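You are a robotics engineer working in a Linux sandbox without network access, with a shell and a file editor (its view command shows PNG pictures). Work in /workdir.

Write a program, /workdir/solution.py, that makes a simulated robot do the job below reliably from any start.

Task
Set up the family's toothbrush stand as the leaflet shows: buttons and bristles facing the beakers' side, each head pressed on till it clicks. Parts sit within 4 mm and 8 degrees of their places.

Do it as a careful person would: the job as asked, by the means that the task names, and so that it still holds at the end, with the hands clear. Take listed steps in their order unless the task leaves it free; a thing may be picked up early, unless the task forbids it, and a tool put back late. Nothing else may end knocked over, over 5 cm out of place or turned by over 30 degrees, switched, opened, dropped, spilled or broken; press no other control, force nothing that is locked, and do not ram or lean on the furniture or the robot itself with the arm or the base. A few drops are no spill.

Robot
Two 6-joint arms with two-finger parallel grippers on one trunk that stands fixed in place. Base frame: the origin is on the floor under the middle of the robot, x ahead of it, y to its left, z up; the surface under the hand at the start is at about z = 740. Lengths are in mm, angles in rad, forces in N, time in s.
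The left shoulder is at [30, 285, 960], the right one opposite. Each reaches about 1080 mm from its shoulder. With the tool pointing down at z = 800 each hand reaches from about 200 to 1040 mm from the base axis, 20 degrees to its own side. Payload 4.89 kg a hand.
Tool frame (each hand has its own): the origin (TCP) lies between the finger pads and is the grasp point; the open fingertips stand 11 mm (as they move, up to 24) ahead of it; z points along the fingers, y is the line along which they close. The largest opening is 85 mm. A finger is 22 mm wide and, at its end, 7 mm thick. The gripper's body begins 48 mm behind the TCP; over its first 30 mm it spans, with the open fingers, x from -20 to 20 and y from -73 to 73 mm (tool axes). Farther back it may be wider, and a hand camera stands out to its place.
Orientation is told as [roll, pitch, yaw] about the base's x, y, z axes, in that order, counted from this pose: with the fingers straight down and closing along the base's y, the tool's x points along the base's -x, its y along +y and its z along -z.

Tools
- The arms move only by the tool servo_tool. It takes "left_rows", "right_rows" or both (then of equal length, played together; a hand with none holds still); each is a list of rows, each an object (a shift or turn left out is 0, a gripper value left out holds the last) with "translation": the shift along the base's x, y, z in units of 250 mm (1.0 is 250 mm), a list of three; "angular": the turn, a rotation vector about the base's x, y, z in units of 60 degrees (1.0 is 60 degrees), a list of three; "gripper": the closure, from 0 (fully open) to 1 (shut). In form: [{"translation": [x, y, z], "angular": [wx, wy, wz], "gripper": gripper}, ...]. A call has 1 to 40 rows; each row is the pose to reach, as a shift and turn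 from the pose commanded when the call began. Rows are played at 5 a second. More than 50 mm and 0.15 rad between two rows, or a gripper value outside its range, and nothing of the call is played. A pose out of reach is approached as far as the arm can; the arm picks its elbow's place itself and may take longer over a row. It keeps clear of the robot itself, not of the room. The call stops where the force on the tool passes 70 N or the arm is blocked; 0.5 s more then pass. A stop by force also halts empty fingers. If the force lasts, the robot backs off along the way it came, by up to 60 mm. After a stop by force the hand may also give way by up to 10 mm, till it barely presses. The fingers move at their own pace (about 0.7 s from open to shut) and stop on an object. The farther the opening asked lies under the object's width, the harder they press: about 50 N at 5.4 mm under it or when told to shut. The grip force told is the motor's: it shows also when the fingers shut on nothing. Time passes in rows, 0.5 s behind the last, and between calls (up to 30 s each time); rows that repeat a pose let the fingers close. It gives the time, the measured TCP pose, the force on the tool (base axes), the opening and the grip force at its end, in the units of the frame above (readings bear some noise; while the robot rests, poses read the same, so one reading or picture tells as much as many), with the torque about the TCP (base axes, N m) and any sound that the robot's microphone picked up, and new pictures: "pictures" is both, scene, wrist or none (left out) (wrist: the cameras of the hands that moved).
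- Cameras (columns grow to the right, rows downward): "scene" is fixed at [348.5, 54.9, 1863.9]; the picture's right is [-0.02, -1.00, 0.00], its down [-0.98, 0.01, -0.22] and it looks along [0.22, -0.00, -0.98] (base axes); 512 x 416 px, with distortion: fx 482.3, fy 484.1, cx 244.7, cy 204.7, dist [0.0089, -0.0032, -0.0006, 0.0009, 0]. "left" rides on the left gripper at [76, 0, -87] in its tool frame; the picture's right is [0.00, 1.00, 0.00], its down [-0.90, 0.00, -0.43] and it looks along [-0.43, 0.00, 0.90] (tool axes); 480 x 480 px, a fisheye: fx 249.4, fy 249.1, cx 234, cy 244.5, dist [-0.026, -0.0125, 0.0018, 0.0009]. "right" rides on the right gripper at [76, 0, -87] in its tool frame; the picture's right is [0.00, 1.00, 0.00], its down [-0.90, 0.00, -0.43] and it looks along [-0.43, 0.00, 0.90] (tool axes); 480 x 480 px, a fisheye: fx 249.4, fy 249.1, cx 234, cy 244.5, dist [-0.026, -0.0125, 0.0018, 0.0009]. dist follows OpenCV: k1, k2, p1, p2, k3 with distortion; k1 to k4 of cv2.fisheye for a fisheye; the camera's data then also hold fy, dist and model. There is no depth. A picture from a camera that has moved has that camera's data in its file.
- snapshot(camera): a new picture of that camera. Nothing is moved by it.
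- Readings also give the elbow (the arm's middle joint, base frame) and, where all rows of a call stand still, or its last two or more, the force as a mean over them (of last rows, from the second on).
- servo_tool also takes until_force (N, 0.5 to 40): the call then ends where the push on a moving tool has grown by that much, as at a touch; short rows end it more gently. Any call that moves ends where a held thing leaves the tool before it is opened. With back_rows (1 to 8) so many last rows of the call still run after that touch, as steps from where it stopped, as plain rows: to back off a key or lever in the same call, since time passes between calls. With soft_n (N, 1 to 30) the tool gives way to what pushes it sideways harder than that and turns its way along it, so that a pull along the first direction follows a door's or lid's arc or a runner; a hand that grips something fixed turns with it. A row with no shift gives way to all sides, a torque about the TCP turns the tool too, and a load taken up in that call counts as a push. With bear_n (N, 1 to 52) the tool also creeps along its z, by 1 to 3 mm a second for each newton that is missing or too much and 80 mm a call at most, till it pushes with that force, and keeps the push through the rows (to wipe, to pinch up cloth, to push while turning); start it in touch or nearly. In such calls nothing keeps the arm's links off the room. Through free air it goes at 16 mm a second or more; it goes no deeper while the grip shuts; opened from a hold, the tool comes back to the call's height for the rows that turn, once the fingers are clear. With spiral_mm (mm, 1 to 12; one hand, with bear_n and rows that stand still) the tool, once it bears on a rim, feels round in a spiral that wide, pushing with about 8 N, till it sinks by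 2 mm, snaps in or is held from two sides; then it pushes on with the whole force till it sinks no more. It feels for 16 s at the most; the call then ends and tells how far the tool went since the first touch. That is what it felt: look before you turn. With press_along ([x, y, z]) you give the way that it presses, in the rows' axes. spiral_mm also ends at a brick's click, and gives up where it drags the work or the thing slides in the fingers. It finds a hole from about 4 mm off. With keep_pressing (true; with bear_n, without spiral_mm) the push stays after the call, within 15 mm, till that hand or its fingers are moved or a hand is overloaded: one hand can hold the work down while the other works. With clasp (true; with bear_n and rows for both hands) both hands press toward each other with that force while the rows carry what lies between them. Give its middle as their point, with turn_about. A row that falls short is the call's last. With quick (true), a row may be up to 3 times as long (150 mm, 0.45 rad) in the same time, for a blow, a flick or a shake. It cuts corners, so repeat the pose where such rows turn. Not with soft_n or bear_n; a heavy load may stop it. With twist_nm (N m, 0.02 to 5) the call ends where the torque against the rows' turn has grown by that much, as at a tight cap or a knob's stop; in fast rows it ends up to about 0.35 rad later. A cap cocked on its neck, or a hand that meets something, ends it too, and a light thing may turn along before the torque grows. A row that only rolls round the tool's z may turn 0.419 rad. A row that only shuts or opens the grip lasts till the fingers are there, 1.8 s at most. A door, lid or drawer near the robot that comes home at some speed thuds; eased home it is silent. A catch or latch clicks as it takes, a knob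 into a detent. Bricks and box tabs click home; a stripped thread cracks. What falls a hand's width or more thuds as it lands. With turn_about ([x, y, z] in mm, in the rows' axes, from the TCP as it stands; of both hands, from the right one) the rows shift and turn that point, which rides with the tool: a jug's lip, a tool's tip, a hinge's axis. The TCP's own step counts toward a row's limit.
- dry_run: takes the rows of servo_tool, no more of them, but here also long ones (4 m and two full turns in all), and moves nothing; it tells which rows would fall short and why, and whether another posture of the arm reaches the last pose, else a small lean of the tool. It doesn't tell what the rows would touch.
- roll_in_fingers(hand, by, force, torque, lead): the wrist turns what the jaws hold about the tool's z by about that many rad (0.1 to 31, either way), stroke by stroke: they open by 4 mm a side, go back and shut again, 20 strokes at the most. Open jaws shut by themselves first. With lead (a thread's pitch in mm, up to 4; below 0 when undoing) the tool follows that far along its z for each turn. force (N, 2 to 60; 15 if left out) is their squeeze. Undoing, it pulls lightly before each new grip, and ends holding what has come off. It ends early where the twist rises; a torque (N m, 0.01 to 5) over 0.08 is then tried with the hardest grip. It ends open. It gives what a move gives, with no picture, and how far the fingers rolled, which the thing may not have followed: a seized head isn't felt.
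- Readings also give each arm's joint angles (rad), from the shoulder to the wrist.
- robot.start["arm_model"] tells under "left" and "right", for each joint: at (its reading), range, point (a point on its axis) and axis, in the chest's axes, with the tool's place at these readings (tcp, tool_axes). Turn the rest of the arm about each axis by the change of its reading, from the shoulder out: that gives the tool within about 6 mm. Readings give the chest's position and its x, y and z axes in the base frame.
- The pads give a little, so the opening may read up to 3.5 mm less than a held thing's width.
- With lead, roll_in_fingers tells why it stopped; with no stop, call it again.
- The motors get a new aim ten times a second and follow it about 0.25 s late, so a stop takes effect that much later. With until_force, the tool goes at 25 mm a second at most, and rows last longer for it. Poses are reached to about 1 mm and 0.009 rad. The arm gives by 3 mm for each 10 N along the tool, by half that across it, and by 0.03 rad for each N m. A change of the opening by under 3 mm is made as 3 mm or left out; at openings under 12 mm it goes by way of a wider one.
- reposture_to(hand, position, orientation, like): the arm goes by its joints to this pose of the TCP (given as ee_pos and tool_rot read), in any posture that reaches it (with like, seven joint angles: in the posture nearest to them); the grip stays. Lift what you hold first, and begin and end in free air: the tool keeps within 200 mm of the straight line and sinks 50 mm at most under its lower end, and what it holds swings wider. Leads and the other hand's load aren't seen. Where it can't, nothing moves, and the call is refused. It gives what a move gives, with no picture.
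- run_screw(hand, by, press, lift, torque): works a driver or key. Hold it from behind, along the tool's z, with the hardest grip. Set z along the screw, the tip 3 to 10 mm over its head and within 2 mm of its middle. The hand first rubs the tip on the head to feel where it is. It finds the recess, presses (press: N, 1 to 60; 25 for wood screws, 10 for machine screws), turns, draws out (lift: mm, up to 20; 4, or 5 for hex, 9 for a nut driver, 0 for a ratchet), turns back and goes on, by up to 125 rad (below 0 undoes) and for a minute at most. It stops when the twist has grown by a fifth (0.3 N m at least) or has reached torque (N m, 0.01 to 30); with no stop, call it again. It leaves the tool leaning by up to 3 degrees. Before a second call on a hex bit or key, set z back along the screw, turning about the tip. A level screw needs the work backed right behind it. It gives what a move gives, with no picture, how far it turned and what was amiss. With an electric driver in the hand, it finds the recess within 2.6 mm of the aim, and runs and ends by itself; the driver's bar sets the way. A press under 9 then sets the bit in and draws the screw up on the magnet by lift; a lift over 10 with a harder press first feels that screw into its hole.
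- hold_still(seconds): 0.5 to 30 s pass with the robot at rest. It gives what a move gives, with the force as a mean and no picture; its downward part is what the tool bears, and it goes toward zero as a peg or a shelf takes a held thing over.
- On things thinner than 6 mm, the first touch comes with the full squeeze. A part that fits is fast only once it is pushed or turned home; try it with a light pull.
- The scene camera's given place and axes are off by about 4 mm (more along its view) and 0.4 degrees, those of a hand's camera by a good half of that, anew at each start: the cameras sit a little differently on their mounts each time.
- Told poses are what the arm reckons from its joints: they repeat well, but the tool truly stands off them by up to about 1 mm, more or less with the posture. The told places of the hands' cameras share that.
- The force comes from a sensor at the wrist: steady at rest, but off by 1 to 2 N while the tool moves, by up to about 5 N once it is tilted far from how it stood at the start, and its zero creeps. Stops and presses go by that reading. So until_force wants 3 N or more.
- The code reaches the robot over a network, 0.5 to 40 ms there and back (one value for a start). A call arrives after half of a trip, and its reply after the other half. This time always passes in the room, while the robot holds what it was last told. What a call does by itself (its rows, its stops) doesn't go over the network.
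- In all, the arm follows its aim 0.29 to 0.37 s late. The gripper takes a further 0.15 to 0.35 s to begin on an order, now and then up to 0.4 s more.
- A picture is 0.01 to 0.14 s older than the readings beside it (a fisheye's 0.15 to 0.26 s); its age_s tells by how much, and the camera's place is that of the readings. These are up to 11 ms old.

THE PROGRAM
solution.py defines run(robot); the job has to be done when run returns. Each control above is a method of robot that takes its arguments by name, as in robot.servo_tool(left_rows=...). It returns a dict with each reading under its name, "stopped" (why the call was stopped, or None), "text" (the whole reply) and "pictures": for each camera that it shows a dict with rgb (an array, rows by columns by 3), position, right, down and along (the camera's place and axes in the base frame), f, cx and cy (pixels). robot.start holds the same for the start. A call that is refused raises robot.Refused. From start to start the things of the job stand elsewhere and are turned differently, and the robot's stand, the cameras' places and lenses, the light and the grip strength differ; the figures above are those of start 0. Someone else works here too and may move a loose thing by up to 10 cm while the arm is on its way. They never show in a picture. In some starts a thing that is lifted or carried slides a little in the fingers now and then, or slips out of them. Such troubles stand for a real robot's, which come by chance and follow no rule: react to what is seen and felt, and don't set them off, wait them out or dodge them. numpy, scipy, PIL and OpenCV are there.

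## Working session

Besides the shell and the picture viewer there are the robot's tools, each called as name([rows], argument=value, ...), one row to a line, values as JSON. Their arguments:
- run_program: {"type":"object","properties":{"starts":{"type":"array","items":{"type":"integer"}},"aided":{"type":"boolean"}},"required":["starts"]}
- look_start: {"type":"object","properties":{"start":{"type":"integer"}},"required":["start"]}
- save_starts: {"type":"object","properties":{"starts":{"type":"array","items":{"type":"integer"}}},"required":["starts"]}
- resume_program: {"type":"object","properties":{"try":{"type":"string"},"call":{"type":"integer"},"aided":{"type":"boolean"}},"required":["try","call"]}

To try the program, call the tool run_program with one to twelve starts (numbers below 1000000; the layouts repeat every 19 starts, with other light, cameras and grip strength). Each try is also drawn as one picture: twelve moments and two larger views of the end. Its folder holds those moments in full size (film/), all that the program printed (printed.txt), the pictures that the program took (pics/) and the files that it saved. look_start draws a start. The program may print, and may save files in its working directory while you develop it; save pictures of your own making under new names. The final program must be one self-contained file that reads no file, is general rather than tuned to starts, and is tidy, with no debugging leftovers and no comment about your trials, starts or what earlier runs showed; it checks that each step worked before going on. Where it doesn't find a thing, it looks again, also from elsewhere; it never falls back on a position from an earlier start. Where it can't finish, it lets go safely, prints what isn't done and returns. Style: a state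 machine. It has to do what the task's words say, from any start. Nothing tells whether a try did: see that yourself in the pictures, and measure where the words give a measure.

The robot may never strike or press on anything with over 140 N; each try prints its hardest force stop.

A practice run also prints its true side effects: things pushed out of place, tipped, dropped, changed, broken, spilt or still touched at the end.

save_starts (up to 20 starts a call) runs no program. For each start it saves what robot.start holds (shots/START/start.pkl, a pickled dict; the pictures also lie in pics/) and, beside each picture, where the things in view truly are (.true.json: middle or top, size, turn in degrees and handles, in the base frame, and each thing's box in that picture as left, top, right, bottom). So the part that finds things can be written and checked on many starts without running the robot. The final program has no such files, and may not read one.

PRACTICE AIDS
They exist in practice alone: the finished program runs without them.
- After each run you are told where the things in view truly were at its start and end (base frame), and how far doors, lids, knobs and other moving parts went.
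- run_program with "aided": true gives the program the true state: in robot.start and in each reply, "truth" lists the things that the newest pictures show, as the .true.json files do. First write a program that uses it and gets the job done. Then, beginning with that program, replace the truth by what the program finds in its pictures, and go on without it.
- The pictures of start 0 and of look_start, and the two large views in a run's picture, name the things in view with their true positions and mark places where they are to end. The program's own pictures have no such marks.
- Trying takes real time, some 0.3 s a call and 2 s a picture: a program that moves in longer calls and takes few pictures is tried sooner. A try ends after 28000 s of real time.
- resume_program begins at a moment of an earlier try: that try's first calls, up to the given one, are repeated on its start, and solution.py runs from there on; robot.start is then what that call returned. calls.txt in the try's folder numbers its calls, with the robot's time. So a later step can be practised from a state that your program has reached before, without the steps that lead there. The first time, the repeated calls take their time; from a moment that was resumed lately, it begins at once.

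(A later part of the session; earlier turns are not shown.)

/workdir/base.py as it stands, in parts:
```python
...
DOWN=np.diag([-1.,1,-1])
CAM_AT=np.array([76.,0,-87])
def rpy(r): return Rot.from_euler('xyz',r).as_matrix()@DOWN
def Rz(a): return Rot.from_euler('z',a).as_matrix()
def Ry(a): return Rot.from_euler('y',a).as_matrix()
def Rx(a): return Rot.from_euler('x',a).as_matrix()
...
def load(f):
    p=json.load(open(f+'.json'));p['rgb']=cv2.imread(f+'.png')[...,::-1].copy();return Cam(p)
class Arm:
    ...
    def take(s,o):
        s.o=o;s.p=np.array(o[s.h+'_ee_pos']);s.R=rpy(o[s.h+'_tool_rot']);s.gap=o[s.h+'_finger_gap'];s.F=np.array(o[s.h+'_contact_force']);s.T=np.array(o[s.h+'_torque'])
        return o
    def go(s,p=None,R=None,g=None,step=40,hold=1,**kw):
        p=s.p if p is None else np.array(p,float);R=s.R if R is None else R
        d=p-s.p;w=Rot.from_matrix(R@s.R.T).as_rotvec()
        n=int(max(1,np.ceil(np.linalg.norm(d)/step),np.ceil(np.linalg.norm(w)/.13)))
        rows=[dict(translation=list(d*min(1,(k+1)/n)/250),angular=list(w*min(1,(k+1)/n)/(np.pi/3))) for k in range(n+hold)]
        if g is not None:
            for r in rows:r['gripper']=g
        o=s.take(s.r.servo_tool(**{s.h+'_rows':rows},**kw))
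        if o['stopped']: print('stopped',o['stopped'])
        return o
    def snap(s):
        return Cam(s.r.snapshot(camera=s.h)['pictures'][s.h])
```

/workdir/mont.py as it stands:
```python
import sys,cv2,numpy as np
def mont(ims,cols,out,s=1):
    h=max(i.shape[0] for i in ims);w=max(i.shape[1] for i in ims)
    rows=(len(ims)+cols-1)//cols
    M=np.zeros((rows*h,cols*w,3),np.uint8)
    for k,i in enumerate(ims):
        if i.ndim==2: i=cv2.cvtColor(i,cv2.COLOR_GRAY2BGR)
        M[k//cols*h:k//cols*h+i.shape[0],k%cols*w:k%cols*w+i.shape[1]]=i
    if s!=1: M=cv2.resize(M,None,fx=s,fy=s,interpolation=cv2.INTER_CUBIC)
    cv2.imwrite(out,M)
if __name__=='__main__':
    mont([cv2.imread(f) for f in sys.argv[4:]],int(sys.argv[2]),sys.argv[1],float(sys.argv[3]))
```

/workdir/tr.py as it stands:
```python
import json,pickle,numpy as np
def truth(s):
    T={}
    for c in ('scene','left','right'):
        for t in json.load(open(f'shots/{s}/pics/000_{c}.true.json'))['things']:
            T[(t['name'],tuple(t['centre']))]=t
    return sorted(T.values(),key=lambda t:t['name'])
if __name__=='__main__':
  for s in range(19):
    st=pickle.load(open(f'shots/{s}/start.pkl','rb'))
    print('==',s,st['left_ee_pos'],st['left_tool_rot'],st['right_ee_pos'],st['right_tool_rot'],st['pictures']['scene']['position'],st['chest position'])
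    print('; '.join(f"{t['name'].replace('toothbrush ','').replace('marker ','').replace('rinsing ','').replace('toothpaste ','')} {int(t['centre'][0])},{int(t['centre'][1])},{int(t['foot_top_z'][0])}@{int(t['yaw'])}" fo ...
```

```bash
cd /workdir
cat > kin.py <<'E'
from base import *
from tr import truth
def ik(side,p,R):
    B=np.array([60,420*side,960.]);z=R[:,2];W3=p-242*z-B
    r=np.hypot(*W3[:2]);phi=np.arctan2(W3[1],W3[0])+side*np.arcsin(min(1,134/r))
    h=np.array([np.cos(phi),np.sin(phi),0]);l=np.array([-h[1],h[0],0])
    a=np.cross(z,l);a/=np.linalg.norm(a);W2=W3-100*a
    u,v=W2@h,W2[2];d=np.hypot(u,v)
    q7=np.arctan2(-np.cross(a,-R[:,0])@z,a@-R[:,0])
    return d,q7,phi
if __name__=='__main__':
  st=pickle.load(open('shots/0/start.pkl','rb'))
  for s,h in ((1,'left'),(-1,'right')): print(ik(s,np.array(st[h+'_ee_pos']),rpy(st[h+'_tool_rot'])))
  for s in range(19):
    T=truth(s);g=lambda n:[t for t in T if n in t['name']]
    S=g('stand')[0];sy=np.radians(S['yaw']);W=lambda x,y,z:np.r_[(S['centre']+Rz(sy)@[x,y,0])[:2],z]
    hs=sorted(g('brush head'),key=lambda t:-t['centre'][1]);h0=np.array(hs[0]['centre']);dh=(np.array(hs[1]['centre'])-h0)
    heads=[dict(centre=h0+k*dh,yaw=hs[0]['yaw']) for k in range(5)]
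    jobs=[]
    for c,x in (('pink',-105),('blue',-45),('green',15)): jobs.append(('H',g(c+' toothbrush')[0],858,W(x,38,895),[90,-90],[0]))
    for c,x in (('pink',-105),('blue',-45),('green',15)): jobs.append(('r',g(c+' marker')[0],765,W(x,38,935),range(0,360,30),range(0,360,30)))
    for k,x in enumerate((-105,-45,15)): jobs.append(('h',heads[k],805,W(x,38,965),range(0,360,15),[0]))
    for k,x in enumerate((-105,-45,15)): jobs.append(('c',g('cover')[k],770,W(x,34,995),range(0,360,90),[0,180]))
    for k,x in enumerate((70,106)): jobs.append(('s',heads[3+k],805,W(x,-25,840),range(0,360,15),[0]))
    jobs.append(('O',g('hood')[0],810,W(88,-30,910),[0,180],[0,180]))
    for c,x in (('purple',-103),('teal',-28)): jobs.append(('B',g(c)[0],810,W(x,-30,850),range(0,360,30),range(0,360,30)))
    jobs.append(('T',g('tube')[0],850,W(100,38,890),[0,180],[0,180]))
    out=[]
    for n,t,zg,P,rels,syms in jobs:
        p=np.r_[t['centre'][:2],zg];found=None
        for tilt in (0,10,-10,20,-20,30,-30,40,50,60):
            for side in (1,-1):
                for rel in rels:
                    G=Rz(np.radians(rel))@Ry(np.radians(-tilt))@DOWN
                    d,q,_=ik(side,p+[0,0,30],Rz(np.radians(t['yaw']))@G)
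                    if d>808 or abs(q)>3:continue
                    for sym in syms:
                        d,q,_=ik(side,P,Rz(sy+np.radians(sym))@G)
                        if d<808 and abs(q)<3: found=found or ('L' if side>0 else 'R')+(str(tilt) if tilt else '')
            if found:break
        out.append(f'{n}:{found}')
    print(s,' '.join(out))
E
python3 kin.py
```

```text
(np.float64(572.6913786651355), np.float64(0.21667584285572963), np.float64(-0.21867626277141336))
(np.float64(615.3456199902105), np.float64(0.03489842340923057), np.float64(-0.03489835366906341))
0 H:L H:L H:L r:L r:L r:L h:L h:L h:L c:L c:L c:L s:L s:R O:L B:L B:L T:L
1 H:L H:L H:L r:R r:L r:R h:L h:R h:R c:L c:L c:L s:R s:R O:R B:L B:L T:L
2 H:L H:L H:L r:R20 r:L r:L h:L10 h:L h:L c:L10 c:L c:L s:R s:R O:R B:L B:L T:L
3 H:L H:L H:L20 r:L r:R r:L h:R10 h:R h:R c:L c:L c:L s:R s:R O:R B:L B:L T:L
4 H:L H:L H:L r:L r:L r:L h:L h:L h:L c:L c:L c:L s:L s:L O:L B:L B:L T:L
5 H:L H:L H:L r:L r:L r:R h:L h:L h:L c:L c:L c:L s:L s:L O:R20 B:L B:L T:L
6 H:L H:L10 H:L r:L r:R r:R h:L h:R h:R c:L c:L c:L s:R s:R O:R B:L B:L T:R
7 H:L H:L H:L r:L r:R r:R h:L h:R h:R c:L c:L c:L s:R s:R O:L B:L B:L T:L
8 H:L H:L H:L r:R r:R r:R h:L h:L h:R c:L c:L c:L s:R10 s:R10 O:L20 B:L B:L T:L
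9 H:L H:L H:L r:R r:L r:R h:L h:L h:R c:L c:L c:L s:R s:R O:L B:L B:L T:R
10 H:L H:L H:L r:L r:L r:L h:L h:L h:L c:L c:L c:L s:L s:R O:R B:L B:L T:L
11 H:L H:L H:L r:L r:L r:L h:L h:L h:L c:L c:L c:L s:L s:L O:L B:L B:L T:L
12 H:L H:L H:L r:R r:R r:R h:L h:L h:L c:L c:L c:L s:R s:R O:R B:L B:L T:L
13 H:L H:L H:L20 r:R20 r:R30 r:L10 h:L10 h:L10 h:L20 c:L c:L c:L10 s:L30 s:R30 O:None B:L B:L T:L30
14 H:L H:L H:L r:L r:R r:L h:L h:L h:L c:L c:L c:L s:R s:R10 O:R10 B:L B:L T:L10
15 H:L20 H:L H:L r:L10 r:R r:R h:R10 h:R10 h:R c:L c:L c:L s:R s:R O:R10 B:L B:L T:R10
16 H:L H:L H:L10 r:L r:R r:L h:R h:R h:R c:L c:L c:L s:R s:R O:R B:L B:L T:L
17 H:L H:L H:L r:L r:R r:L h:L h:L h:L c:L c:L c:L s:L s:L O:L B:L B:L T:L
18 H:L H:L H:L r:L r:R r:L h:L h:L h:L c:L c:L c:L s:R s:R O:R B:L B:L T:L
```

```bash
cd /workdir; cat > t1.py <<'E'
def run(robot):
    np.set_printoptions(precision=1,suppress=True,linewidth=200)
    L=Arm(robot,'left');Q=Arm(robot,'right')
    S=np.array([612.29,58.17,0]);sy=np.radians(129.41)
    W=lambda x,y,z:S+Rz(sy)@[x,y,z]
    tool=lambda d:Rz(np.radians(d))@DOWN
    def say(t,A=L):
        o=A.o;extra=[l for l in o['text'].split('\n') if not l.startswith(('left','right','chest','t:','pic'))]
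        print(t,A.p,'F',A.F,'T',A.T*100,'gap',A.gap,o[A.h+'_grip_force'],extra)
    def tru(n):
        o=robot.snapshot(camera='scene')
        print([(t['name'],t['centre'],t['yaw'],t['tilt'],t['foot_top_z']) for t in o['truth'] if any(k in t['name'] for k in n)] if isinstance(o['truth'],list) else o['truth'])
    def watch(P,yaw=70,dist=170,elev=12,pitch=50):
        R=Rz(np.radians(yaw))@Ry(np.radians(-pitch))@DOWN
        d=Rz(np.radians(yaw))@np.array([np.cos(np.radians(elev)),0,-np.sin(np.radians(elev))])
        Q.go(np.array(P)-d*dist-R@CAM_AT,R,hold=2)
    def pick(p,yaw,op,hi=1080):
        L.go([L.p[0],L.p[1],hi]);L.go([p[0],p[1],hi],tool(yaw),g=1-op/85,hold=2)
        L.go([p[0],p[1],p[2]+60],hold=2);L.snap()
        L.go(p,hold=2);L.snap();L.go(g=1,hold=5);say('grip');L.snap()
        L.go([p[0],p[1],hi],hold=2);say('lift');L.snap()
    def show(yaw,drop):
        L.go([640,60,1140],tool(yaw),hold=2);Q.snap()
        L.go([640,60,1140],tool(yaw-80),hold=2);Q.snap()
        L.go([640,60,1140],tool(0),hold=2)
        R=Rx(np.radians(-50))@tool(0)
        L.go(np.array([640,60,1090])-R[:,2]*drop,R,hold=2);Q.snap()
        L.go([640,60,1140],tool(0),hold=2)
    def lower(z,f=8):
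        L.go([L.p[0],L.p[1],z],until_force=f,step=4,hold=0);say('lower')
    def release(op,hi=1080):
        L.snap();L.go(g=1-op/85,hold=4);say('open');L.snap();L.go(L.p+[0,0,50]);L.snap();L.go([L.p[0],L.p[1],hi])
    Q.go([560,-250,1120])
    watch([640,60,1090],dist=200)
    pick([751,493,856],-9,50);show(-20,100)
    Y=-140.59
    L.go(W(-105,38,1080),tool(Y));L.go(W(-105,38,900),hold=3);say('hover');L.snap()
    lower(850);release(50);tru(['pink','stand'])
    pick([734,-137,765],-60,36);show(-20,20)
    L.go(W(-105,38,1080),tool(-20));L.go(W(-105,38,935),hold=3);say('hover');L.snap()
    lower(890);release(30);tru(['pink'])
    pick([672+3*.96,-148-3*.28,806],-16,30);show(-20,50)
    L.go(W(-105,38,1080),tool(Y));L.go(W(-105,38,968),hold=3);say('hover');L.snap()
    lower(920);lower(920,15);lower(920,15);release(30);tru(['pink','head'])
    pick([695,267,770],13,45);show(-20,30)
    L.go(W(-105,34,1080),tool(Y));L.go(W(-105,34,1000),hold=3);say('hover');L.snap()
    lower(950);release(40);tru(['pink','head'])
E
cat base.py t1.py > solution.py
```

```text
(no output)
```

run_program(starts=[0], aided=true)

```text
start 0: the program crashed; ended at 40 s after 24 calls; force stops 1, the hardest at 73 N; side effects: tb pink is still touched; picture: runs/007_start0/film.png
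truly, at the start (base frame, mm): toothbrush stand middle [612.0, 58.0, 760.0], turned 129.0 degrees; pink toothbrush handle middle [751.0, 493.0, 819.0], turned -99.0 degrees; pink marker ring middle [734.0, -137.0, 744.0], turned 141.0 degrees; head cover middle [547.0, 361.0, 753.0], turned 25.0 degrees; blue toothbrush handle middle [784.0, 321.0, 819.0], turned -64.0 degrees; blue marker ring middle [571.0, -188.0, 744.0], turned -80.0 degrees; head cover middle [695.0, 267.0, 753.0], turned -77.0 degrees; green toothbrush handle middle [855.0, 312.0, 819.0], turned -106.0 degrees; green marker ring middle [541.0, -253.0, 744.0], turned 99.0 degrees; head cover middle [752.0, 406.0, 753.0], turned 123.0 degrees; purple rinsing beaker middle [548.0, 429.0, 780.0], turned 78.0 degrees; teal rinsing beaker middle [824.0, 171.0, 780.0], turned -137.0 degrees; clear hood middle [499.0, -159.0, 779.0], turned 54.0 degrees; red toothpaste tube middle [534.0, -300.0, 806.0], turned -10.0 degrees; brush head middle [672.0, -148.0, 788.0], turned -106.0 degrees; brush head middle [659.0, -192.0, 788.0], turned -106.0 degrees
truly, at the end (base frame, mm): toothbrush stand middle [612.0, 58.0, 760.0], turned 129.0 degrees; pink toothbrush handle middle [662.0, -33.0, 1046.0], turned 131.0 degrees; pink marker ring middle [734.0, -137.0, 744.0], turned 141.0 degrees; head cover middle [547.0, 361.0, 753.0], turned 25.0 degrees; blue toothbrush handle middle [784.0, 321.0, 819.0], turned -64.0 degrees; blue marker ring middle [571.0, -188.0, 744.0], turned -80.0 degrees; head cover middle [695.0, 267.0, 753.0], turned -77.0 degrees; green toothbrush handle middle [855.0, 312.0, 819.0], turned -106.0 degrees; green marker ring middle [541.0, -253.0, 744.0], turned 99.0 degrees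; head cover middle [752.0, 406.0, 753.0], turned 123.0 degrees; purple rinsing beaker middle [548.0, 429.0, 780.0], turned 78.0 degrees; teal rinsing beaker middle [824.0, 171.0, 780.0], turned -137.0 degrees; clear hood middle [499.0, -159.0, 779.0], turned 54.0 degrees; red toothpaste tube middle [534.0, -300.0, 806.0], turned -10.0 degrees; brush head middle [672.0, -148.0, 788.0], turned -106.0 degrees; brush head middle [659.0, -192.0, 788.0], turned -106.0 degrees
grip [750.8 492.8 855.5] F [ 0.1 -0.2  0.5] T [-3.  2. -1.] gap 27.2 50.1 []
lift [ 751.   492.7 1080.6] F [-0.1 -0.3 -1.1] T [ 5. -1. -1.] gap 27.2 49.5 []
stopped stopped in row 2 (right hand): the force on the tool passed its limit at 73 N (the readings are from after the stop) (hand on the other arm); the commanded pose is now the measured one
hover [ 662.6  -32.6 1080.7] F [ 2.2  0.9 -1.5] T [-2. 15.  2.] gap 27.2 50.0 ['stops so far: 1, the hardest at 73 N', 'stopped in row 2 (right hand): the force on the tool passed its limit at 73 N (the readings are from after the stop) (hand on the other arm); the commanded pose is now the measured one']
Traceback (most recent call last):
  File "solution.py", line 99, in run
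    lower(850);release(50);tru(['pink','stand'])
    ~~~~~^^^^^
  File "solution.py", line 91, in lower
    L.go([L.p[0],L.p[1],z],until_force=f,step=4,hold=0);say('lower')
    ~~~~^^^^^^^^^^^^^^^^^^^^^^^^^^^^^^^^^^^^^^^^^^^^^^^
  File "solution.py", line 57, in go
    o=s.take(s.r.servo_tool(**{s.h+'_rows':rows},**kw))
             ~~~~~~~~~~~~~~^^^^^^^^^^^^^^^^^^^^^^^^^^^
Refused: the rows must be a list of 1 to 40 entries
```

```bash
cd /workdir; cat runs/007*/printed.txt | head -14
```

```text
grip [750.8 492.8 855.5] F [ 0.1 -0.2  0.5] T [-3.  2. -1.] gap 27.2 50.1 []
lift [ 751.   492.7 1080.6] F [-0.1 -0.3 -1.1] T [ 5. -1. -1.] gap 27.2 49.5 []
stopped stopped in row 2 (right hand): the force on the tool passed its limit at 73 N (the readings are from after the stop) (hand on the other arm); the commanded pose is now the measured one
hover [ 662.6  -32.6 1080.7] F [ 2.2  0.9 -1.5] T [-2. 15.  2.] gap 27.2 50.0 ['stops so far: 1, the hardest at 73 N', 'stopped in row 2 (right hand): the force on the tool passed its limit at 73 N (the readings are from after the stop) (hand on the other arm); the commanded pose is now the measured one']
Traceback (most recent call last):
  File "solution.py", line 99, in run
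    lower(850);release(50);tru(['pink','stand'])
    ~~~~~^^^^^
  File "solution.py", line 91, in lower
    L.go([L.p[0],L.p[1],z],until_force=f,step=4,hold=0);say('lower')
```

```bash
cd /workdir; python3 -c "
import cv2,glob
from mont import mont
fs=sorted(glob.glob('runs/007_start0/pics/*t.png'))[2:];print(fs)
mont([cv2.imread(f) for f in fs[:8]],4,'v/a.png')
"
```

```text
['runs/007_start0/pics/008_left.png', 'runs/007_start0/pics/010_left.png', 'runs/007_start0/pics/012_left.png', 'runs/007_start0/pics/015_left.png', 'runs/007_start0/pics/017_right.png', 'runs/007_start0/pics/020_right.png', 'runs/007_start0/pics/024_right.png', 'runs/007_start0/pics/029_left.png']
```

View /workdir/v/a.png

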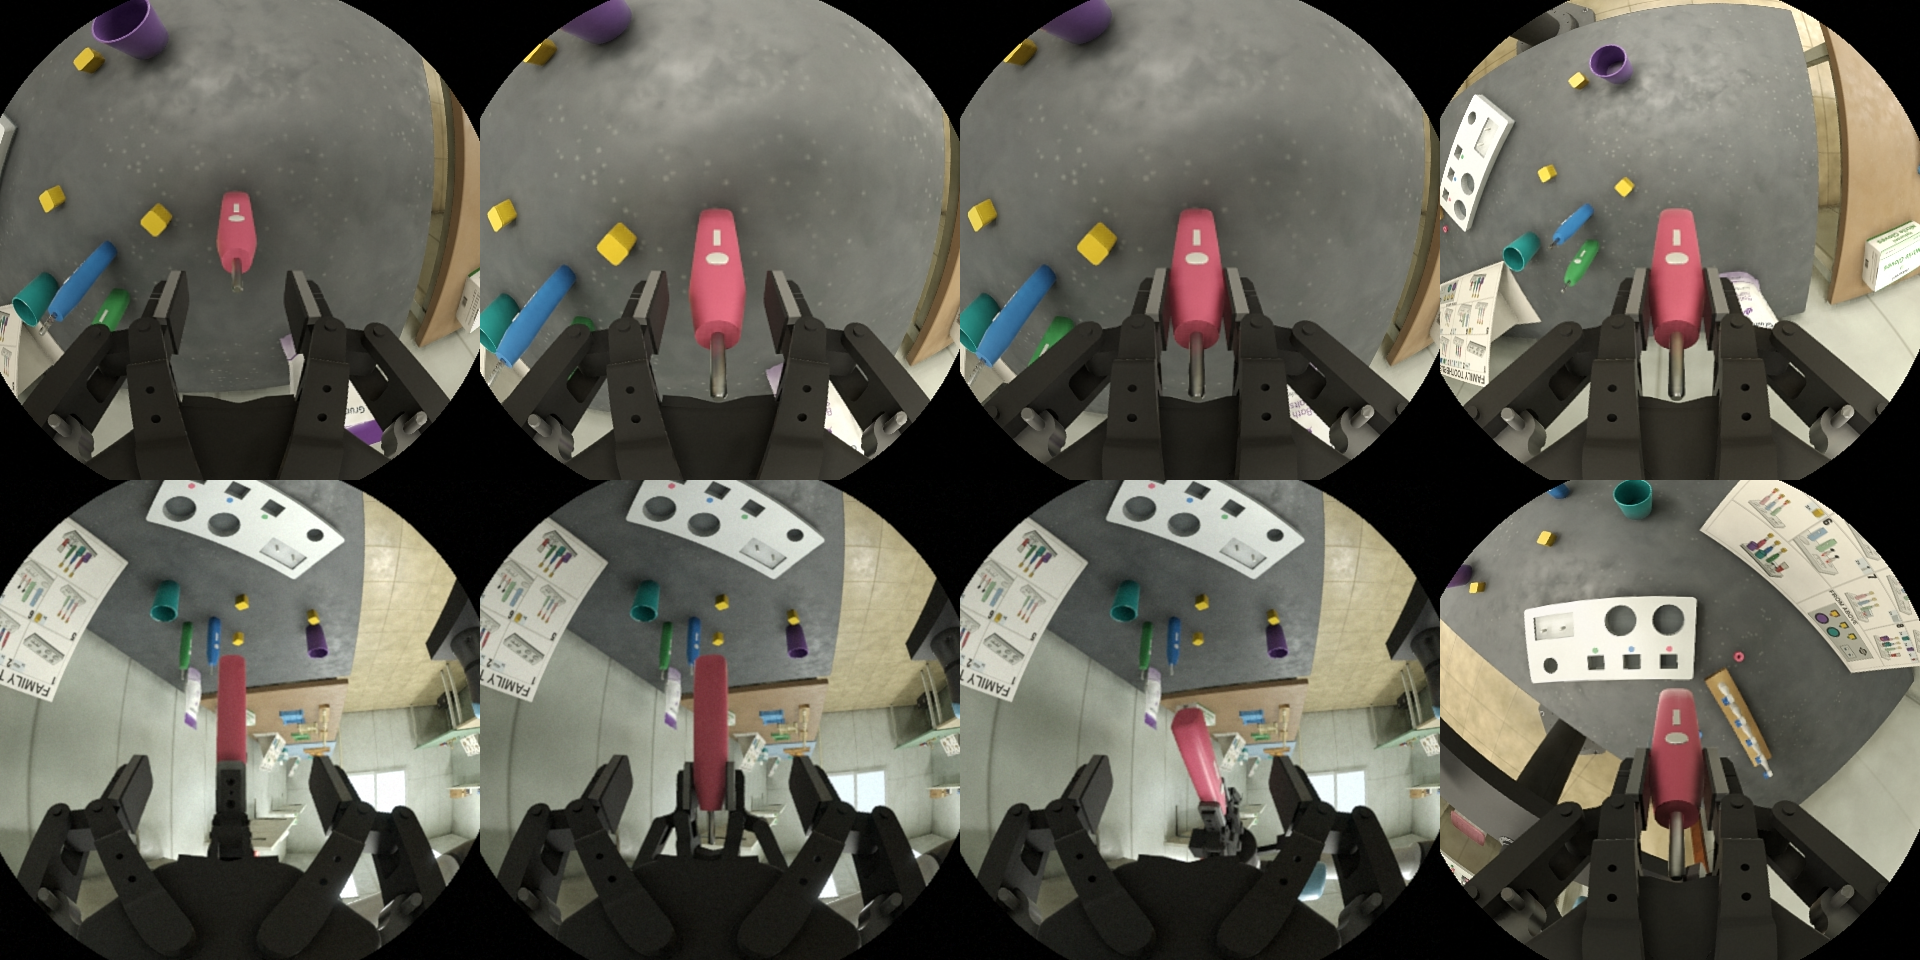

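```bash
cd /workdir; python3 - <<'E'
s=open('t1.py').read()
s=s.replace("""        L.go([640,60,1140],tool(yaw),hold=2);Q.snap()
""","""        L.go([640,160,1140],tool(yaw),hold=2)
        L.go([640,60,1140],tool(yaw),hold=2);watch([640,60,1140-drop/2-10],dist=190);Q.snap()
""").replace("""        L.go([640,60,1140],tool(0),hold=2)
    def lower""","""        L.go([640,60,1140],tool(0),hold=2);Q.go([500,-480,1120],tool(0))
    def lower""").replace("""    Q.go([560,-250,1120])
    watch([640,60,1090],dist=200)
""","""    Q.go([500,-480,1120])
""").replace("L.go(np.array([640,60,1090])-R","L.go(np.array([640,40,1140-drop/2-10])-R").replace("step=4,","step=5,")
open('t1.py','w').write(s)
E
cat base.py t1.py > solution.py
```

```text
(no output)
```

run_program(starts=[0], aided=true)

```text
start 0: the program ran to its end; ended at 207 s after 131 calls; force stops 0; side effects: none; picture: runs/008_start0/film.png
truly, at the start (base frame, mm): toothbrush stand middle [612.0, 58.0, 760.0], turned 129.0 degrees; pink toothbrush handle middle [751.0, 493.0, 819.0], turned -99.0 degrees; pink marker ring middle [734.0, -137.0, 744.0], turned 141.0 degrees; head cover middle [547.0, 361.0, 753.0], turned 25.0 degrees; blue toothbrush handle middle [784.0, 321.0, 819.0], turned -64.0 degrees; blue marker ring middle [571.0, -188.0, 744.0], turned -80.0 degrees; head cover middle [695.0, 267.0, 753.0], turned -77.0 degrees; green toothbrush handle middle [855.0, 312.0, 819.0], turned -106.0 degrees; green marker ring middle [541.0, -253.0, 744.0], turned 99.0 degrees; head cover middle [752.0, 406.0, 753.0], turned 123.0 degrees; purple rinsing beaker middle [548.0, 429.0, 780.0], turned 78.0 degrees; teal rinsing beaker middle [824.0, 171.0, 780.0], turned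 -137.0 degrees; clear hood middle [499.0, -159.0, 779.0], turned 54.0 degrees; red toothpaste tube middle [534.0, -300.0, 806.0], turned -10.0 degrees; brush head middle [672.0, -148.0, 788.0], turned -106.0 degrees; brush head middle [659.0, -192.0, 788.0], turned -106.0 degrees
truly, at the end (base frame, mm): toothbrush stand middle [612.0, 58.0, 760.0], turned 129.0 degrees; pink toothbrush handle middle [650.0, -47.0, 827.0], turned 129.0 degrees; pink marker ring middle [650.0, -47.0, 882.0], turned -155.0 degrees; head cover middle [547.0, 361.0, 753.0], turned 25.0 degrees; blue toothbrush handle middle [784.0, 321.0, 819.0], turned -64.0 degrees; blue marker ring middle [571.0, -188.0, 744.0], turned -80.0 degrees; head cover middle [653.0, -45.0, 949.0], turned 130.0 degrees; green toothbrush handle middle [855.0, 312.0, 819.0], turned -106.0 degrees; green marker ring middle [541.0, -253.0, 744.0], turned 99.0 degrees; head cover middle [752.0, 406.0, 753.0], turned 123.0 degrees; purple rinsing beaker middle [548.0, 429.0, 780.0], turned 78.0 degrees; teal rinsing beaker middle [824.0, 171.0, 780.0], turned -137.0 degrees; clear hood middle [499.0, -159.0, 779.0], turned 54.0 degrees; red toothpaste tube middle [534.0, -300.0, 806.0], turned -10.0 degrees; brush head middle [652.0, -45.0, 926.0], turned 130.0 degrees; brush head middle [659.0, -192.0, 788.0], turned -106.0 degrees
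by as much as was asked; the commanded pose now lies on the row's line, as far along as the tool got
lower [650.1 -47.2 944.4] F [ 0.2 -0.6  0.3] T [ 9. -2. -2.] gap 12.8 49.5 ["stopped in row 4 (left hand): the force on the tool changed by as much as was asked; the commanded pose now lies on the row's line, as far along as the tool got"]
stopped stopped in row 4 (left hand): the force on the tool changed by as much as was asked; the commanded pose now lies on the row's line, as far along as the tool got
lower [650.1 -47.5 944.1] F [ 0.2 -0.8  1.4] T [10. -3. -1.] gap 13.1 49.4 ["stopped in row 4 (left hand): the force on the tool changed by as much as was asked; the commanded pose now lies on the row's line, as far along as the tool got"]
open [650.1 -47.5 944.1] F [-0.1 -0.8  0. ] T [12. -1. -2.] gap 29.5 0.0 []
[('pink toothbrush handle', [650.0, -47.0, 827.0], 129.0, 0, [748.0, 907.0]), ('pink marker ring', [650.0, -47.0, 882.0], -155.0, 0, [878.0, 887.0]), ('head cover', [547.0, 361.0, 753.0], 25.0, 0, [740.0, 767.0]), ('head cover', [695.0, 267.0, 753.0], -77.0, 0, [740.0, 767.0]), ('head cover', [752.0, 406.0, 753.0], 123.0, 0, [740.0, 767.0]), ('brush head', [652.0, -45.0, 926.0], 130.0, 1, [891.0, 960.0]), ('brush head', [659.0, -192.0, 788.0], -106.0, 0, [754.0, 823.0])]
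grip [695.3 267.3 770.3] F [ 0.2 -0.7  0.6] T [ 8.  3. -1.] gap 20.9 49.7 []
lift [ 694.9  267.1 1080.1] F [-0.4 -0.6 -0.4] T [ 7. -6. -2.] gap 20.9 49.6 []
hover [652.4 -44.  999.3] F [-0.1 -0.9  0.5] T [10. -1. -1.] gap 20.9 49.5 []
stopped stopped in row 10 (left hand): the force on the tool changed by as much as was asked; the commanded pose now lies on the row's line, as far along as the tool got
lower [652.7 -44.7 966. ] F [ 0.2 -0.5  1.6] T [ 6.  4. -2.] gap 20.9 49.9 ["stopped in row 10 (left hand): the force on the tool changed by as much as was asked; the commanded pose now lies on the row's line, as far along as the tool got"]
open [652.7 -44.7 966.1] F [ 0.4 -0.6  0.7] T [ 7.  6. -1.] gap 39.6 0.1 []
[('pink toothbrush handle', [650.0, -47.0, 827.0], 129.0, 0, [748.0, 907.0]), ('pink marker ring', [650.0, -47.0, 882.0], -155.0, 0, [878.0, 887.0]), ('head cover', [547.0, 361.0, 753.0], 25.0, 0, [740.0, 767.0]), ('head cover', [653.0, -45.0, 949.0], 130.0, 1, [935.0, 963.0]), ('head cover', [752.0, 406.0, 753.0], 123.0, 0, [740.0, 767.0]), ('brush head', [652.0, -45.0, 926.0], 130.0, 1, [891.0, 960.0]), ('brush head', [659.0, -192.0, 788.0], -106.0, 0, [754.0, 823.0])]
```

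```bash
cd /workdir; cat runs/008*/printed.txt | head -22 | cut -c1-400
```

```text
grip [750.9 492.5 855.7] F [ 0.3 -0.2  0.1] T [ 0.  3. -1.] gap 27.2 50.0 []
lift [ 750.9  493.5 1080.4] F [ 0.1 -0.4 -1.8] T [ 5.  0. -1.] gap 27.2 49.8 []
hover [650.1 -47.1 900.5] F [ 0.3  0.4 -1.1] T [-5.  3.  0.] gap 27.2 49.6 []
stopped stopped in row 11 (left hand): the force on the tool changed by as much as was asked; the commanded pose now lies on the row's line, as far along as the tool got
lower [650.3 -47.1 863.9] F [ 0.3 -1.   0.7] T [ 8. -1. -1.] gap 27.2 49.5 ["stopped in row 11 (left hand): the force on the tool changed by as much as was asked; the commanded pose now lies on the row's line, as far along as the tool got"]
open [650.3 -47.1 863.9] F [-0.1 -0.2  0.3] T [ 2. -1. -1.] gap 50.0 0.1 []
[('toothbrush stand', [612.0, 58.0, 760.0], 129.0, 0, [740.0, 781.0]), ('pink toothbrush handle', [650.0, -47.0, 827.0], 129.0, 0, [748.0, 907.0]), ('pink marker ring', [734.0, -137.0, 744.0], 141.0, 0, [740.0, 749.0])]
grip [ 734.4 -137.1  765.5] F [ 0.2 -0.3  0.2] T [4. 1. 0.] gap 15.7 49.4 []
lift [ 732.8 -135.5 1020. ] F [ 0.8 -0.6 -0.2] T [ 8. 10. -2.] gap 15.7 49.6 []
hover [649.8 -46.9 935. ] F [ 0.4 -0.4 -0.4] T [4. 6. 0.] gap 15.7 49.9 []
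stopped stopped in row 9 (left hand): the force on the tool changed by as much as was asked; the commanded pose now lies on the row's line, as far along as the tool got
lower [650.5 -47.2 903.6] F [ 0.2 -0.1  0.8] T [ 3.  2. -1.] gap 15.7 49.5 ["stopped in row 9 (left hand): the force on the tool changed by as much as was asked; the commanded pose now lies on the row's line, as far along as the tool got"]
open [650.  -47.  903.2] F [ 0.  -0.1 -0.4] T [ 1.  1. -1.] gap 29.5 0.0 []
[('pink toothbrush handle', [650.0, -47.0, 827.0], 129.0, 0, [748.0, 907.0]), ('pink marker ring', [650.0, -47.0, 882.0], -155.0, 0, [878.0, 887.0])]
grip [ 674.8 -149.   806.6] F [ 0.1 -0.1  0.4] T [ 2.  2. -1.] gap 13.1 48.9 []
lift [ 674.7 -148.8 1079.6] F [ 0.6 -0.6  0. ] T [ 8.  9. -2.] gap 13.1 50.0 []
hover [649.5 -46.6 967.8] F [ 0.  -0.6  0.4] T [8. 1. 0.] gap 12.8 49.2 []
stopped stopped in row 7 (left hand): the force on the tool changed by as much as was asked; the commanded pose now lies on the row's line, as far along as the tool got
lower [650.4 -47.2 945.5] F [-0.1 -0.8  0.7] T [11. -3. -1.] gap 12.8 49.5 ["stopped in row 7 (left hand): the force on the tool changed by as much as was asked; the commanded pose now lies on the row's line, as far along as the tool got"]
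stopped stopped in row 4 (left hand): the force on the tool changed by as much as was asked; the commanded pose now lies on the row's line, as far along as the tool got
lower [650.1 -47.2 944.4] F [ 0.2 -0.6  0.3] T [ 9. -2. -2.] gap 12.8 49.5 ["stopped in row 4 (left hand): the force on the tool changed by as much as was asked; the commanded pose now lies on the row's line, as far along as the tool got"]
stopped stopped in row 4 (left hand): the force on the tool changed by as much as was asked; the commanded pose now lies on the row's line, as far along as the tool got
```

```bash
cd /workdir
python3 -c "
import cv2,glob
from mont import mont
fs=sorted(glob.glob('runs/008_start0/pics/*left.png'))[1:];print([f[-12:-9] for f in fs])
mont([cv2.imread(f)[130:410,120:360] for f in fs],8,'v/a.png')
fs=sorted(glob.glob('runs/008_start0/pics/*right.png'))[1:];print([f[-13:-10] for f in fs])
mont([cv2.resize(cv2.rotate(cv2.imread(f)[170:370,165:305],cv2.ROTATE_180),None,fx=2.25,fy=2.25,interpolation=cv2.INTER_CUBIC) for f in fs],6,'v/b.png')
"
```

```text
['006', '008', '011', '013', '032', '035', '037', '039', '047', '049', '051', '054', '072', '074', '077', '079', '085', '088', '090', '092', '110', '114', '117', '119', '126', '128', '130', '132', '149', '151', '153', '155']
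['019', '021', '025', '059', '061', '065', '097', '100', '103', '137', '139', '143']
```

View /workdir/v/a.png

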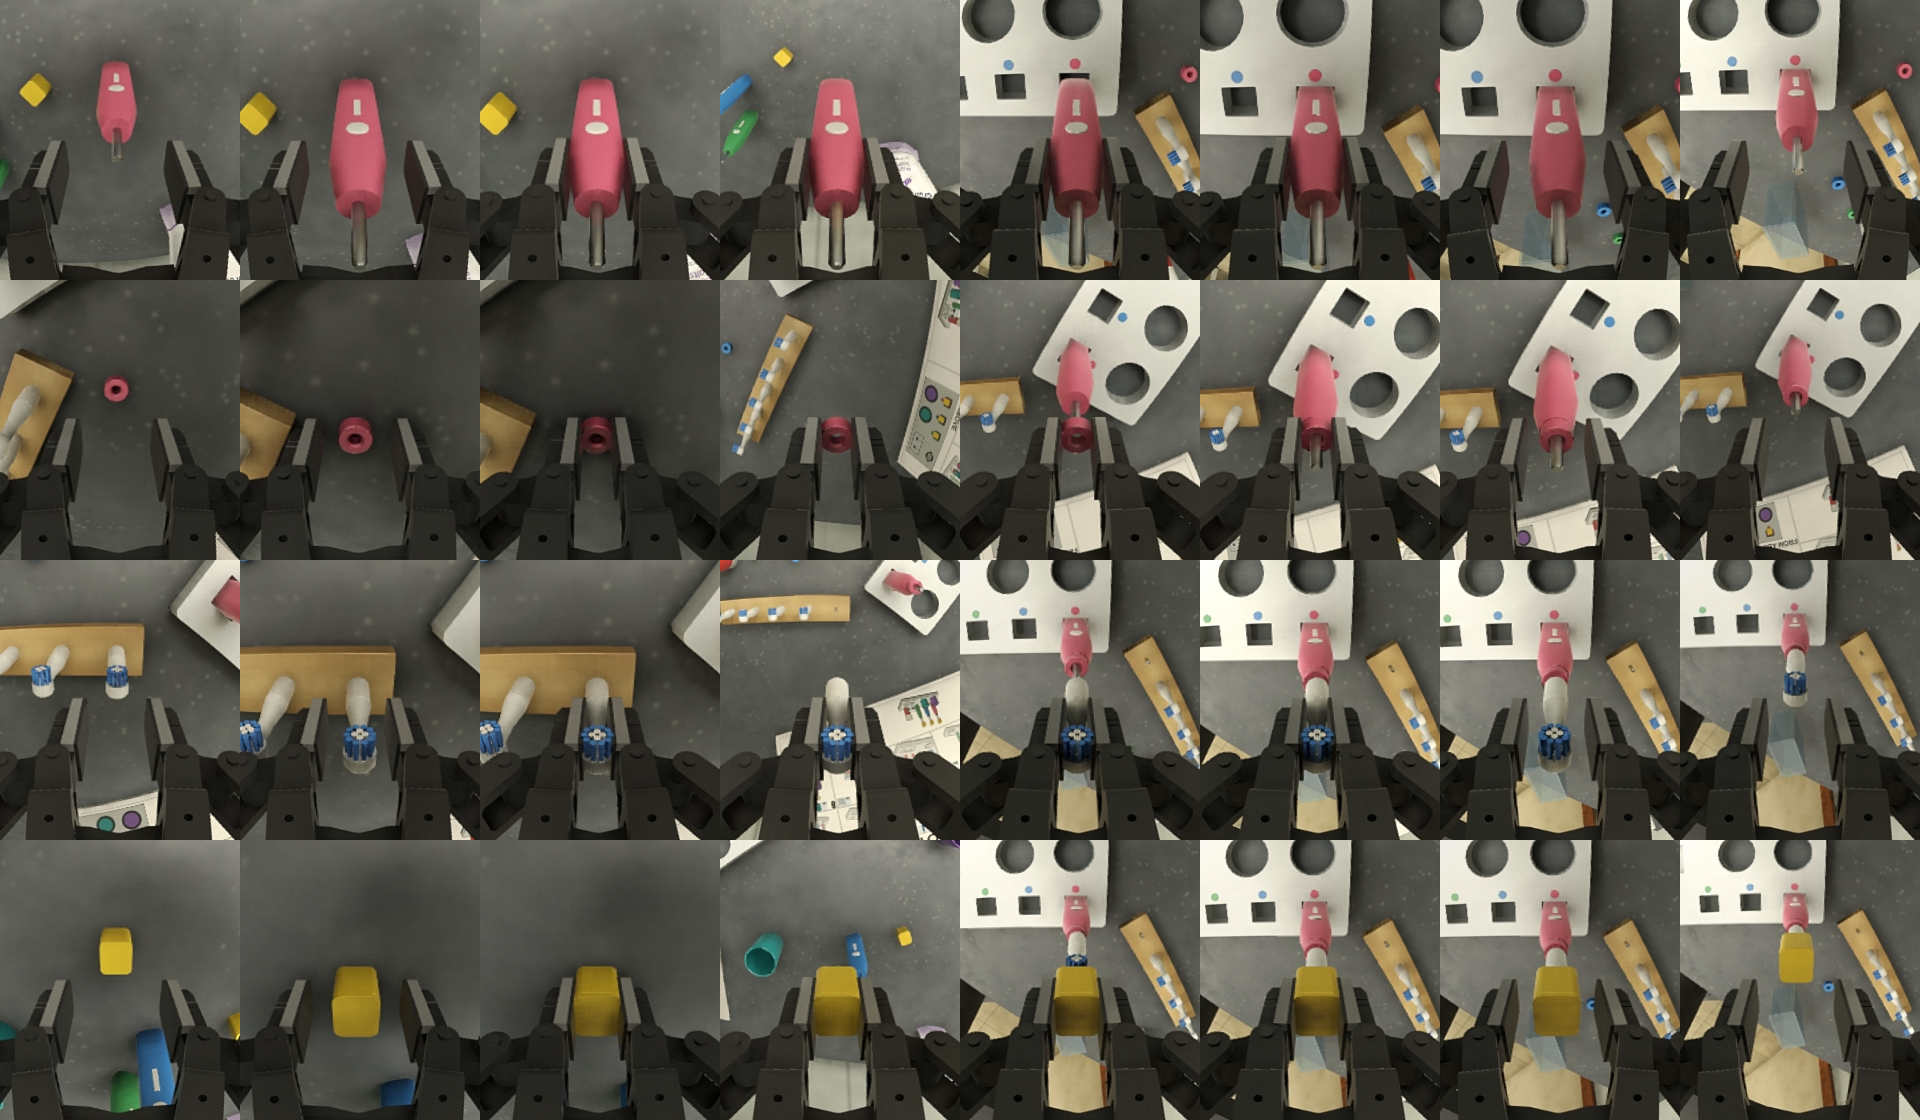

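View /workdir/v/b.png

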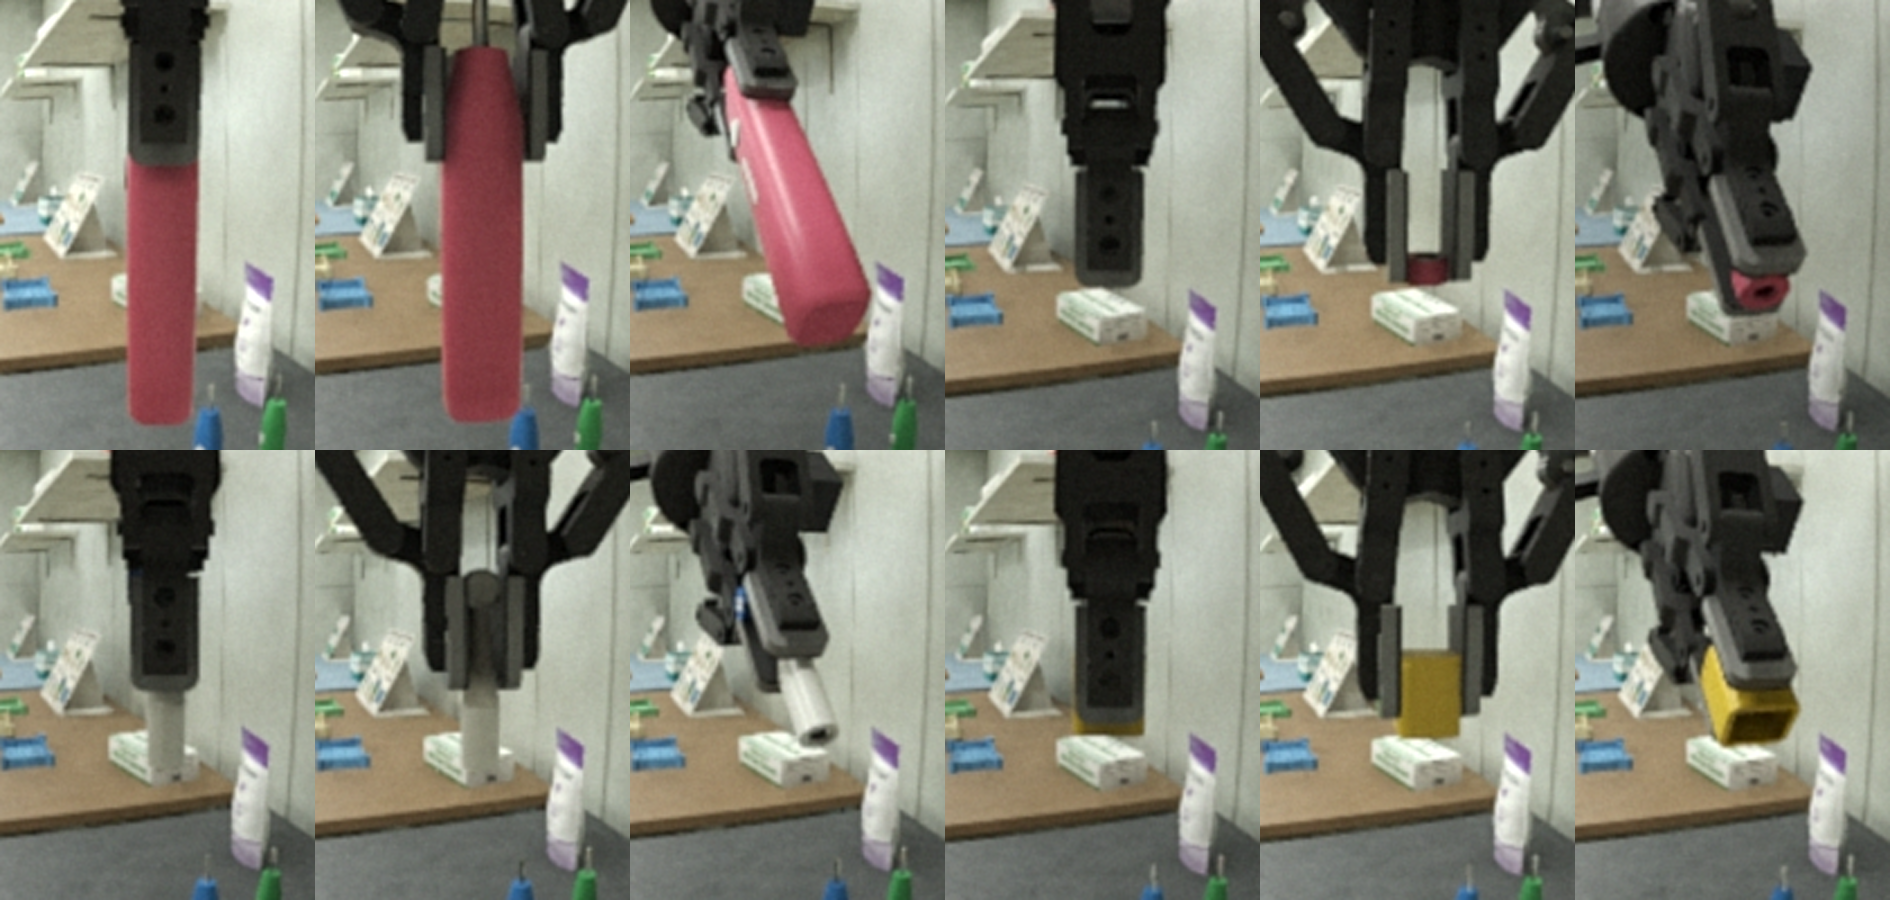

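```bash
cd /workdir; cat > t1.py <<'E'
def run(robot):
    np.set_printoptions(precision=1,suppress=True,linewidth=200)
    L=Arm(robot,'left');Q=Arm(robot,'right')
    S=np.array([612.29,58.17,0]);sy=np.radians(129.41)
    W=lambda x,y,z:S+Rz(sy)@[x,y,z]
    tool=lambda d:Rz(np.radians(d))@DOWN
    def say(t,A=L):
        o=A.o;extra=[l[:150] for l in o['text'].split('\n') if not l.startswith(('left','right','chest','t:','pic','stopped in'))]
        print(t,Rz(-sy)@(A.p-S),'F',Rz(-sy)@A.F,'gap',A.gap,o[A.h+'_grip_force'],extra or '','STOP' if o['stopped'] else '')
    def tru(n):
        o=robot.snapshot(camera='scene')
        print([(t['name'][-9:],(Rz(-sy)@(t['centre']-S)).round(1).tolist(),t['yaw'],t['tilt'],t['foot_top_z']) for t in o['truth'] if any(k in t['name'] for k in n) and np.linalg.norm((t['centre']-S)[:2])<160])
    def watch(P,yaw=70,dist=170,elev=12,pitch=50):
        R=Rz(np.radians(yaw))@Ry(np.radians(-pitch))@DOWN
        d=Rz(np.radians(yaw))@np.array([np.cos(np.radians(elev)),0,-np.sin(np.radians(elev))])
        Q.go(np.array(P)-d*dist-R@CAM_AT,R,hold=2)
    def pick(p,yaw,op,g=0,hi=1060,A=L,snap=False):
        A.go([A.p[0],A.p[1],hi]);A.go([p[0],p[1],hi],tool(yaw),g=1-op/85,hold=2)
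        if snap: A.go([p[0],p[1],p[2]+60],hold=2);A.snap()
        A.go(p,hold=2);A.go(g=1-g/85,hold=5);say('grip',A)
        if snap:A.snap()
        A.go([p[0],p[1],hi],hold=2);say('lift',A)
        if snap:A.snap()
    def lower(z,f=8,t='lower',A=L):
        A.go([A.p[0],A.p[1],z],until_force=f,step=5,hold=0);say(t,A)
    def release(op,hi=1060,A=L):
        A.go(g=1-op/85,hold=4);A.go(A.p+[0,0,50]);A.snap();A.go([A.p[0],A.p[1],hi])
    def offs(x,y,z0,z1,yaw,tests):
        for dx,dy,a in tests:
            L.go(W(x+dx,y+dy,z0),tool(yaw+a),hold=2);lower(z1,6,f'off {dx} {dy} {a}');L.go([L.p[0],L.p[1],z0])
        L.go(W(x,y,z0),tool(yaw),hold=2)
    L.go([640,120,1050],tool(-20));watch([640,120,1160],dist=330,pitch=75,elev=0);Q.snap()
    L.go([640,120,1050],tool(70));Q.snap();L.go(g=.7,hold=4);Q.snap()
    Q.go([500,-480,1120],tool(0))
    L.go(W(30,0,900),tool(-50.6),g=1,hold=4)
    for x,y in ((30,0),(88,-30),(30,-100)):
        L.go(W(x,y,815),hold=1);lower(755,5,'touch');L.go(L.p+[0,0,50])
    pick([751,493,856],-9,50)
    Y=-140.59
    L.go(W(-105,38,1060),tool(Y))
    offs(-105,38,895,875,Y,[(1.5,0,0),(0,1.5,0),(0,0,5),(-2.5,0,0),(0,-2.5,0)])
    lower(850);release(50);tru(['pink','stand'])
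    pick([734,-137,765],-60,36,hi=1000)
    L.go(W(-105,38,1000),tool(-20))
    offs(-105,38,936,920,-20,[(1.5,0,0),(0,1.5,0),(-2.5,0,0),(0,-2.5,0)])
    lower(890);release(30,hi=1000)
    pick([672+3*.96,-148-3*.28,806],-16,30,hi=1020)
    L.go(W(-105,38,1020),tool(Y))
    offs(-105,38,965,950,Y,[(1.5,0,0),(0,1.5,0),(-2.5,0,0),(0,-2.5,0)])
    lower(920)
    for k in range(7):
        L.take(robot.servo_tool(left_rows=[dict(translation=[0,0,-2/250])]*2));say('press')
    L.go(L.p+[0,0,6]);say('back')
    release(30);tru(['pink','head'])
    pick([695,267,770],13,45)
    L.go(W(-105,34.5,1060),tool(Y))
    offs(-105,34.5,992,972,Y,[(1.5,0,0),(0,1.5,0),(0,-1.5,0),(-2.5,0,0),(0,0,8)])
    lower(950);release(40);tru(['pink','head'])
    pick([659+3*.96,-192-3*.28,806],-16,30,hi=1040)
    L.go(W(70,-25,1040),tool(Y));L.go(W(70,-25,840),hold=2);L.snap()
    lower(800)
    for k in range(4):
        L.take(robot.servo_tool(left_rows=[dict(translation=[0,0,-2/250])]*2));say('press')
    L.go(L.p+[0,0,3]);say('back')
    release(30);tru(['head'])
    pick([499,-159,812],54-90-0+90-180,65,g=37,snap=True)
    L.go(W(88,-30,1060),tool(-50.59));L.go(W(88,-30,915),hold=2);L.snap();L.go(W(88,-30,852),hold=2);L.snap()
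    lower(820);release(60);tru(['hood','head'])
    pick([548,429,816],0,80,g=51,snap=True)
    L.go(W(-28,-30,1060),tool(Y));L.go(W(-28,-30,856),hold=2);L.snap()
    lower(810);release(66);tru(['beaker'])
    L.go([560,420,1100],tool(0))
    Q.go([534,-300,1060])
    pick([534,-300,866],-10,50,g=0,snap=True,A=Q)
    Q.go(W(100,38,1060),tool(-50.59),hold=1);Q.go(W(100,38,905),hold=2);Q.snap()
    lower(860,A=Q);release(40,A=Q);tru(['tube','stand'])
    Q.go([500,-480,1120],tool(0))
E
sed -i "s/        if o\['stopped'\]: print('stopped',o\['stopped'\])/        if o['stopped'] and 'as much as was asked' not in o['stopped']: print('stopped',o['stopped'])/" base.py
sed -i 's/54-90-0+90-180/-126/' t1.py
cat base.py t1.py > solution.py
```

```text
(no output)
```

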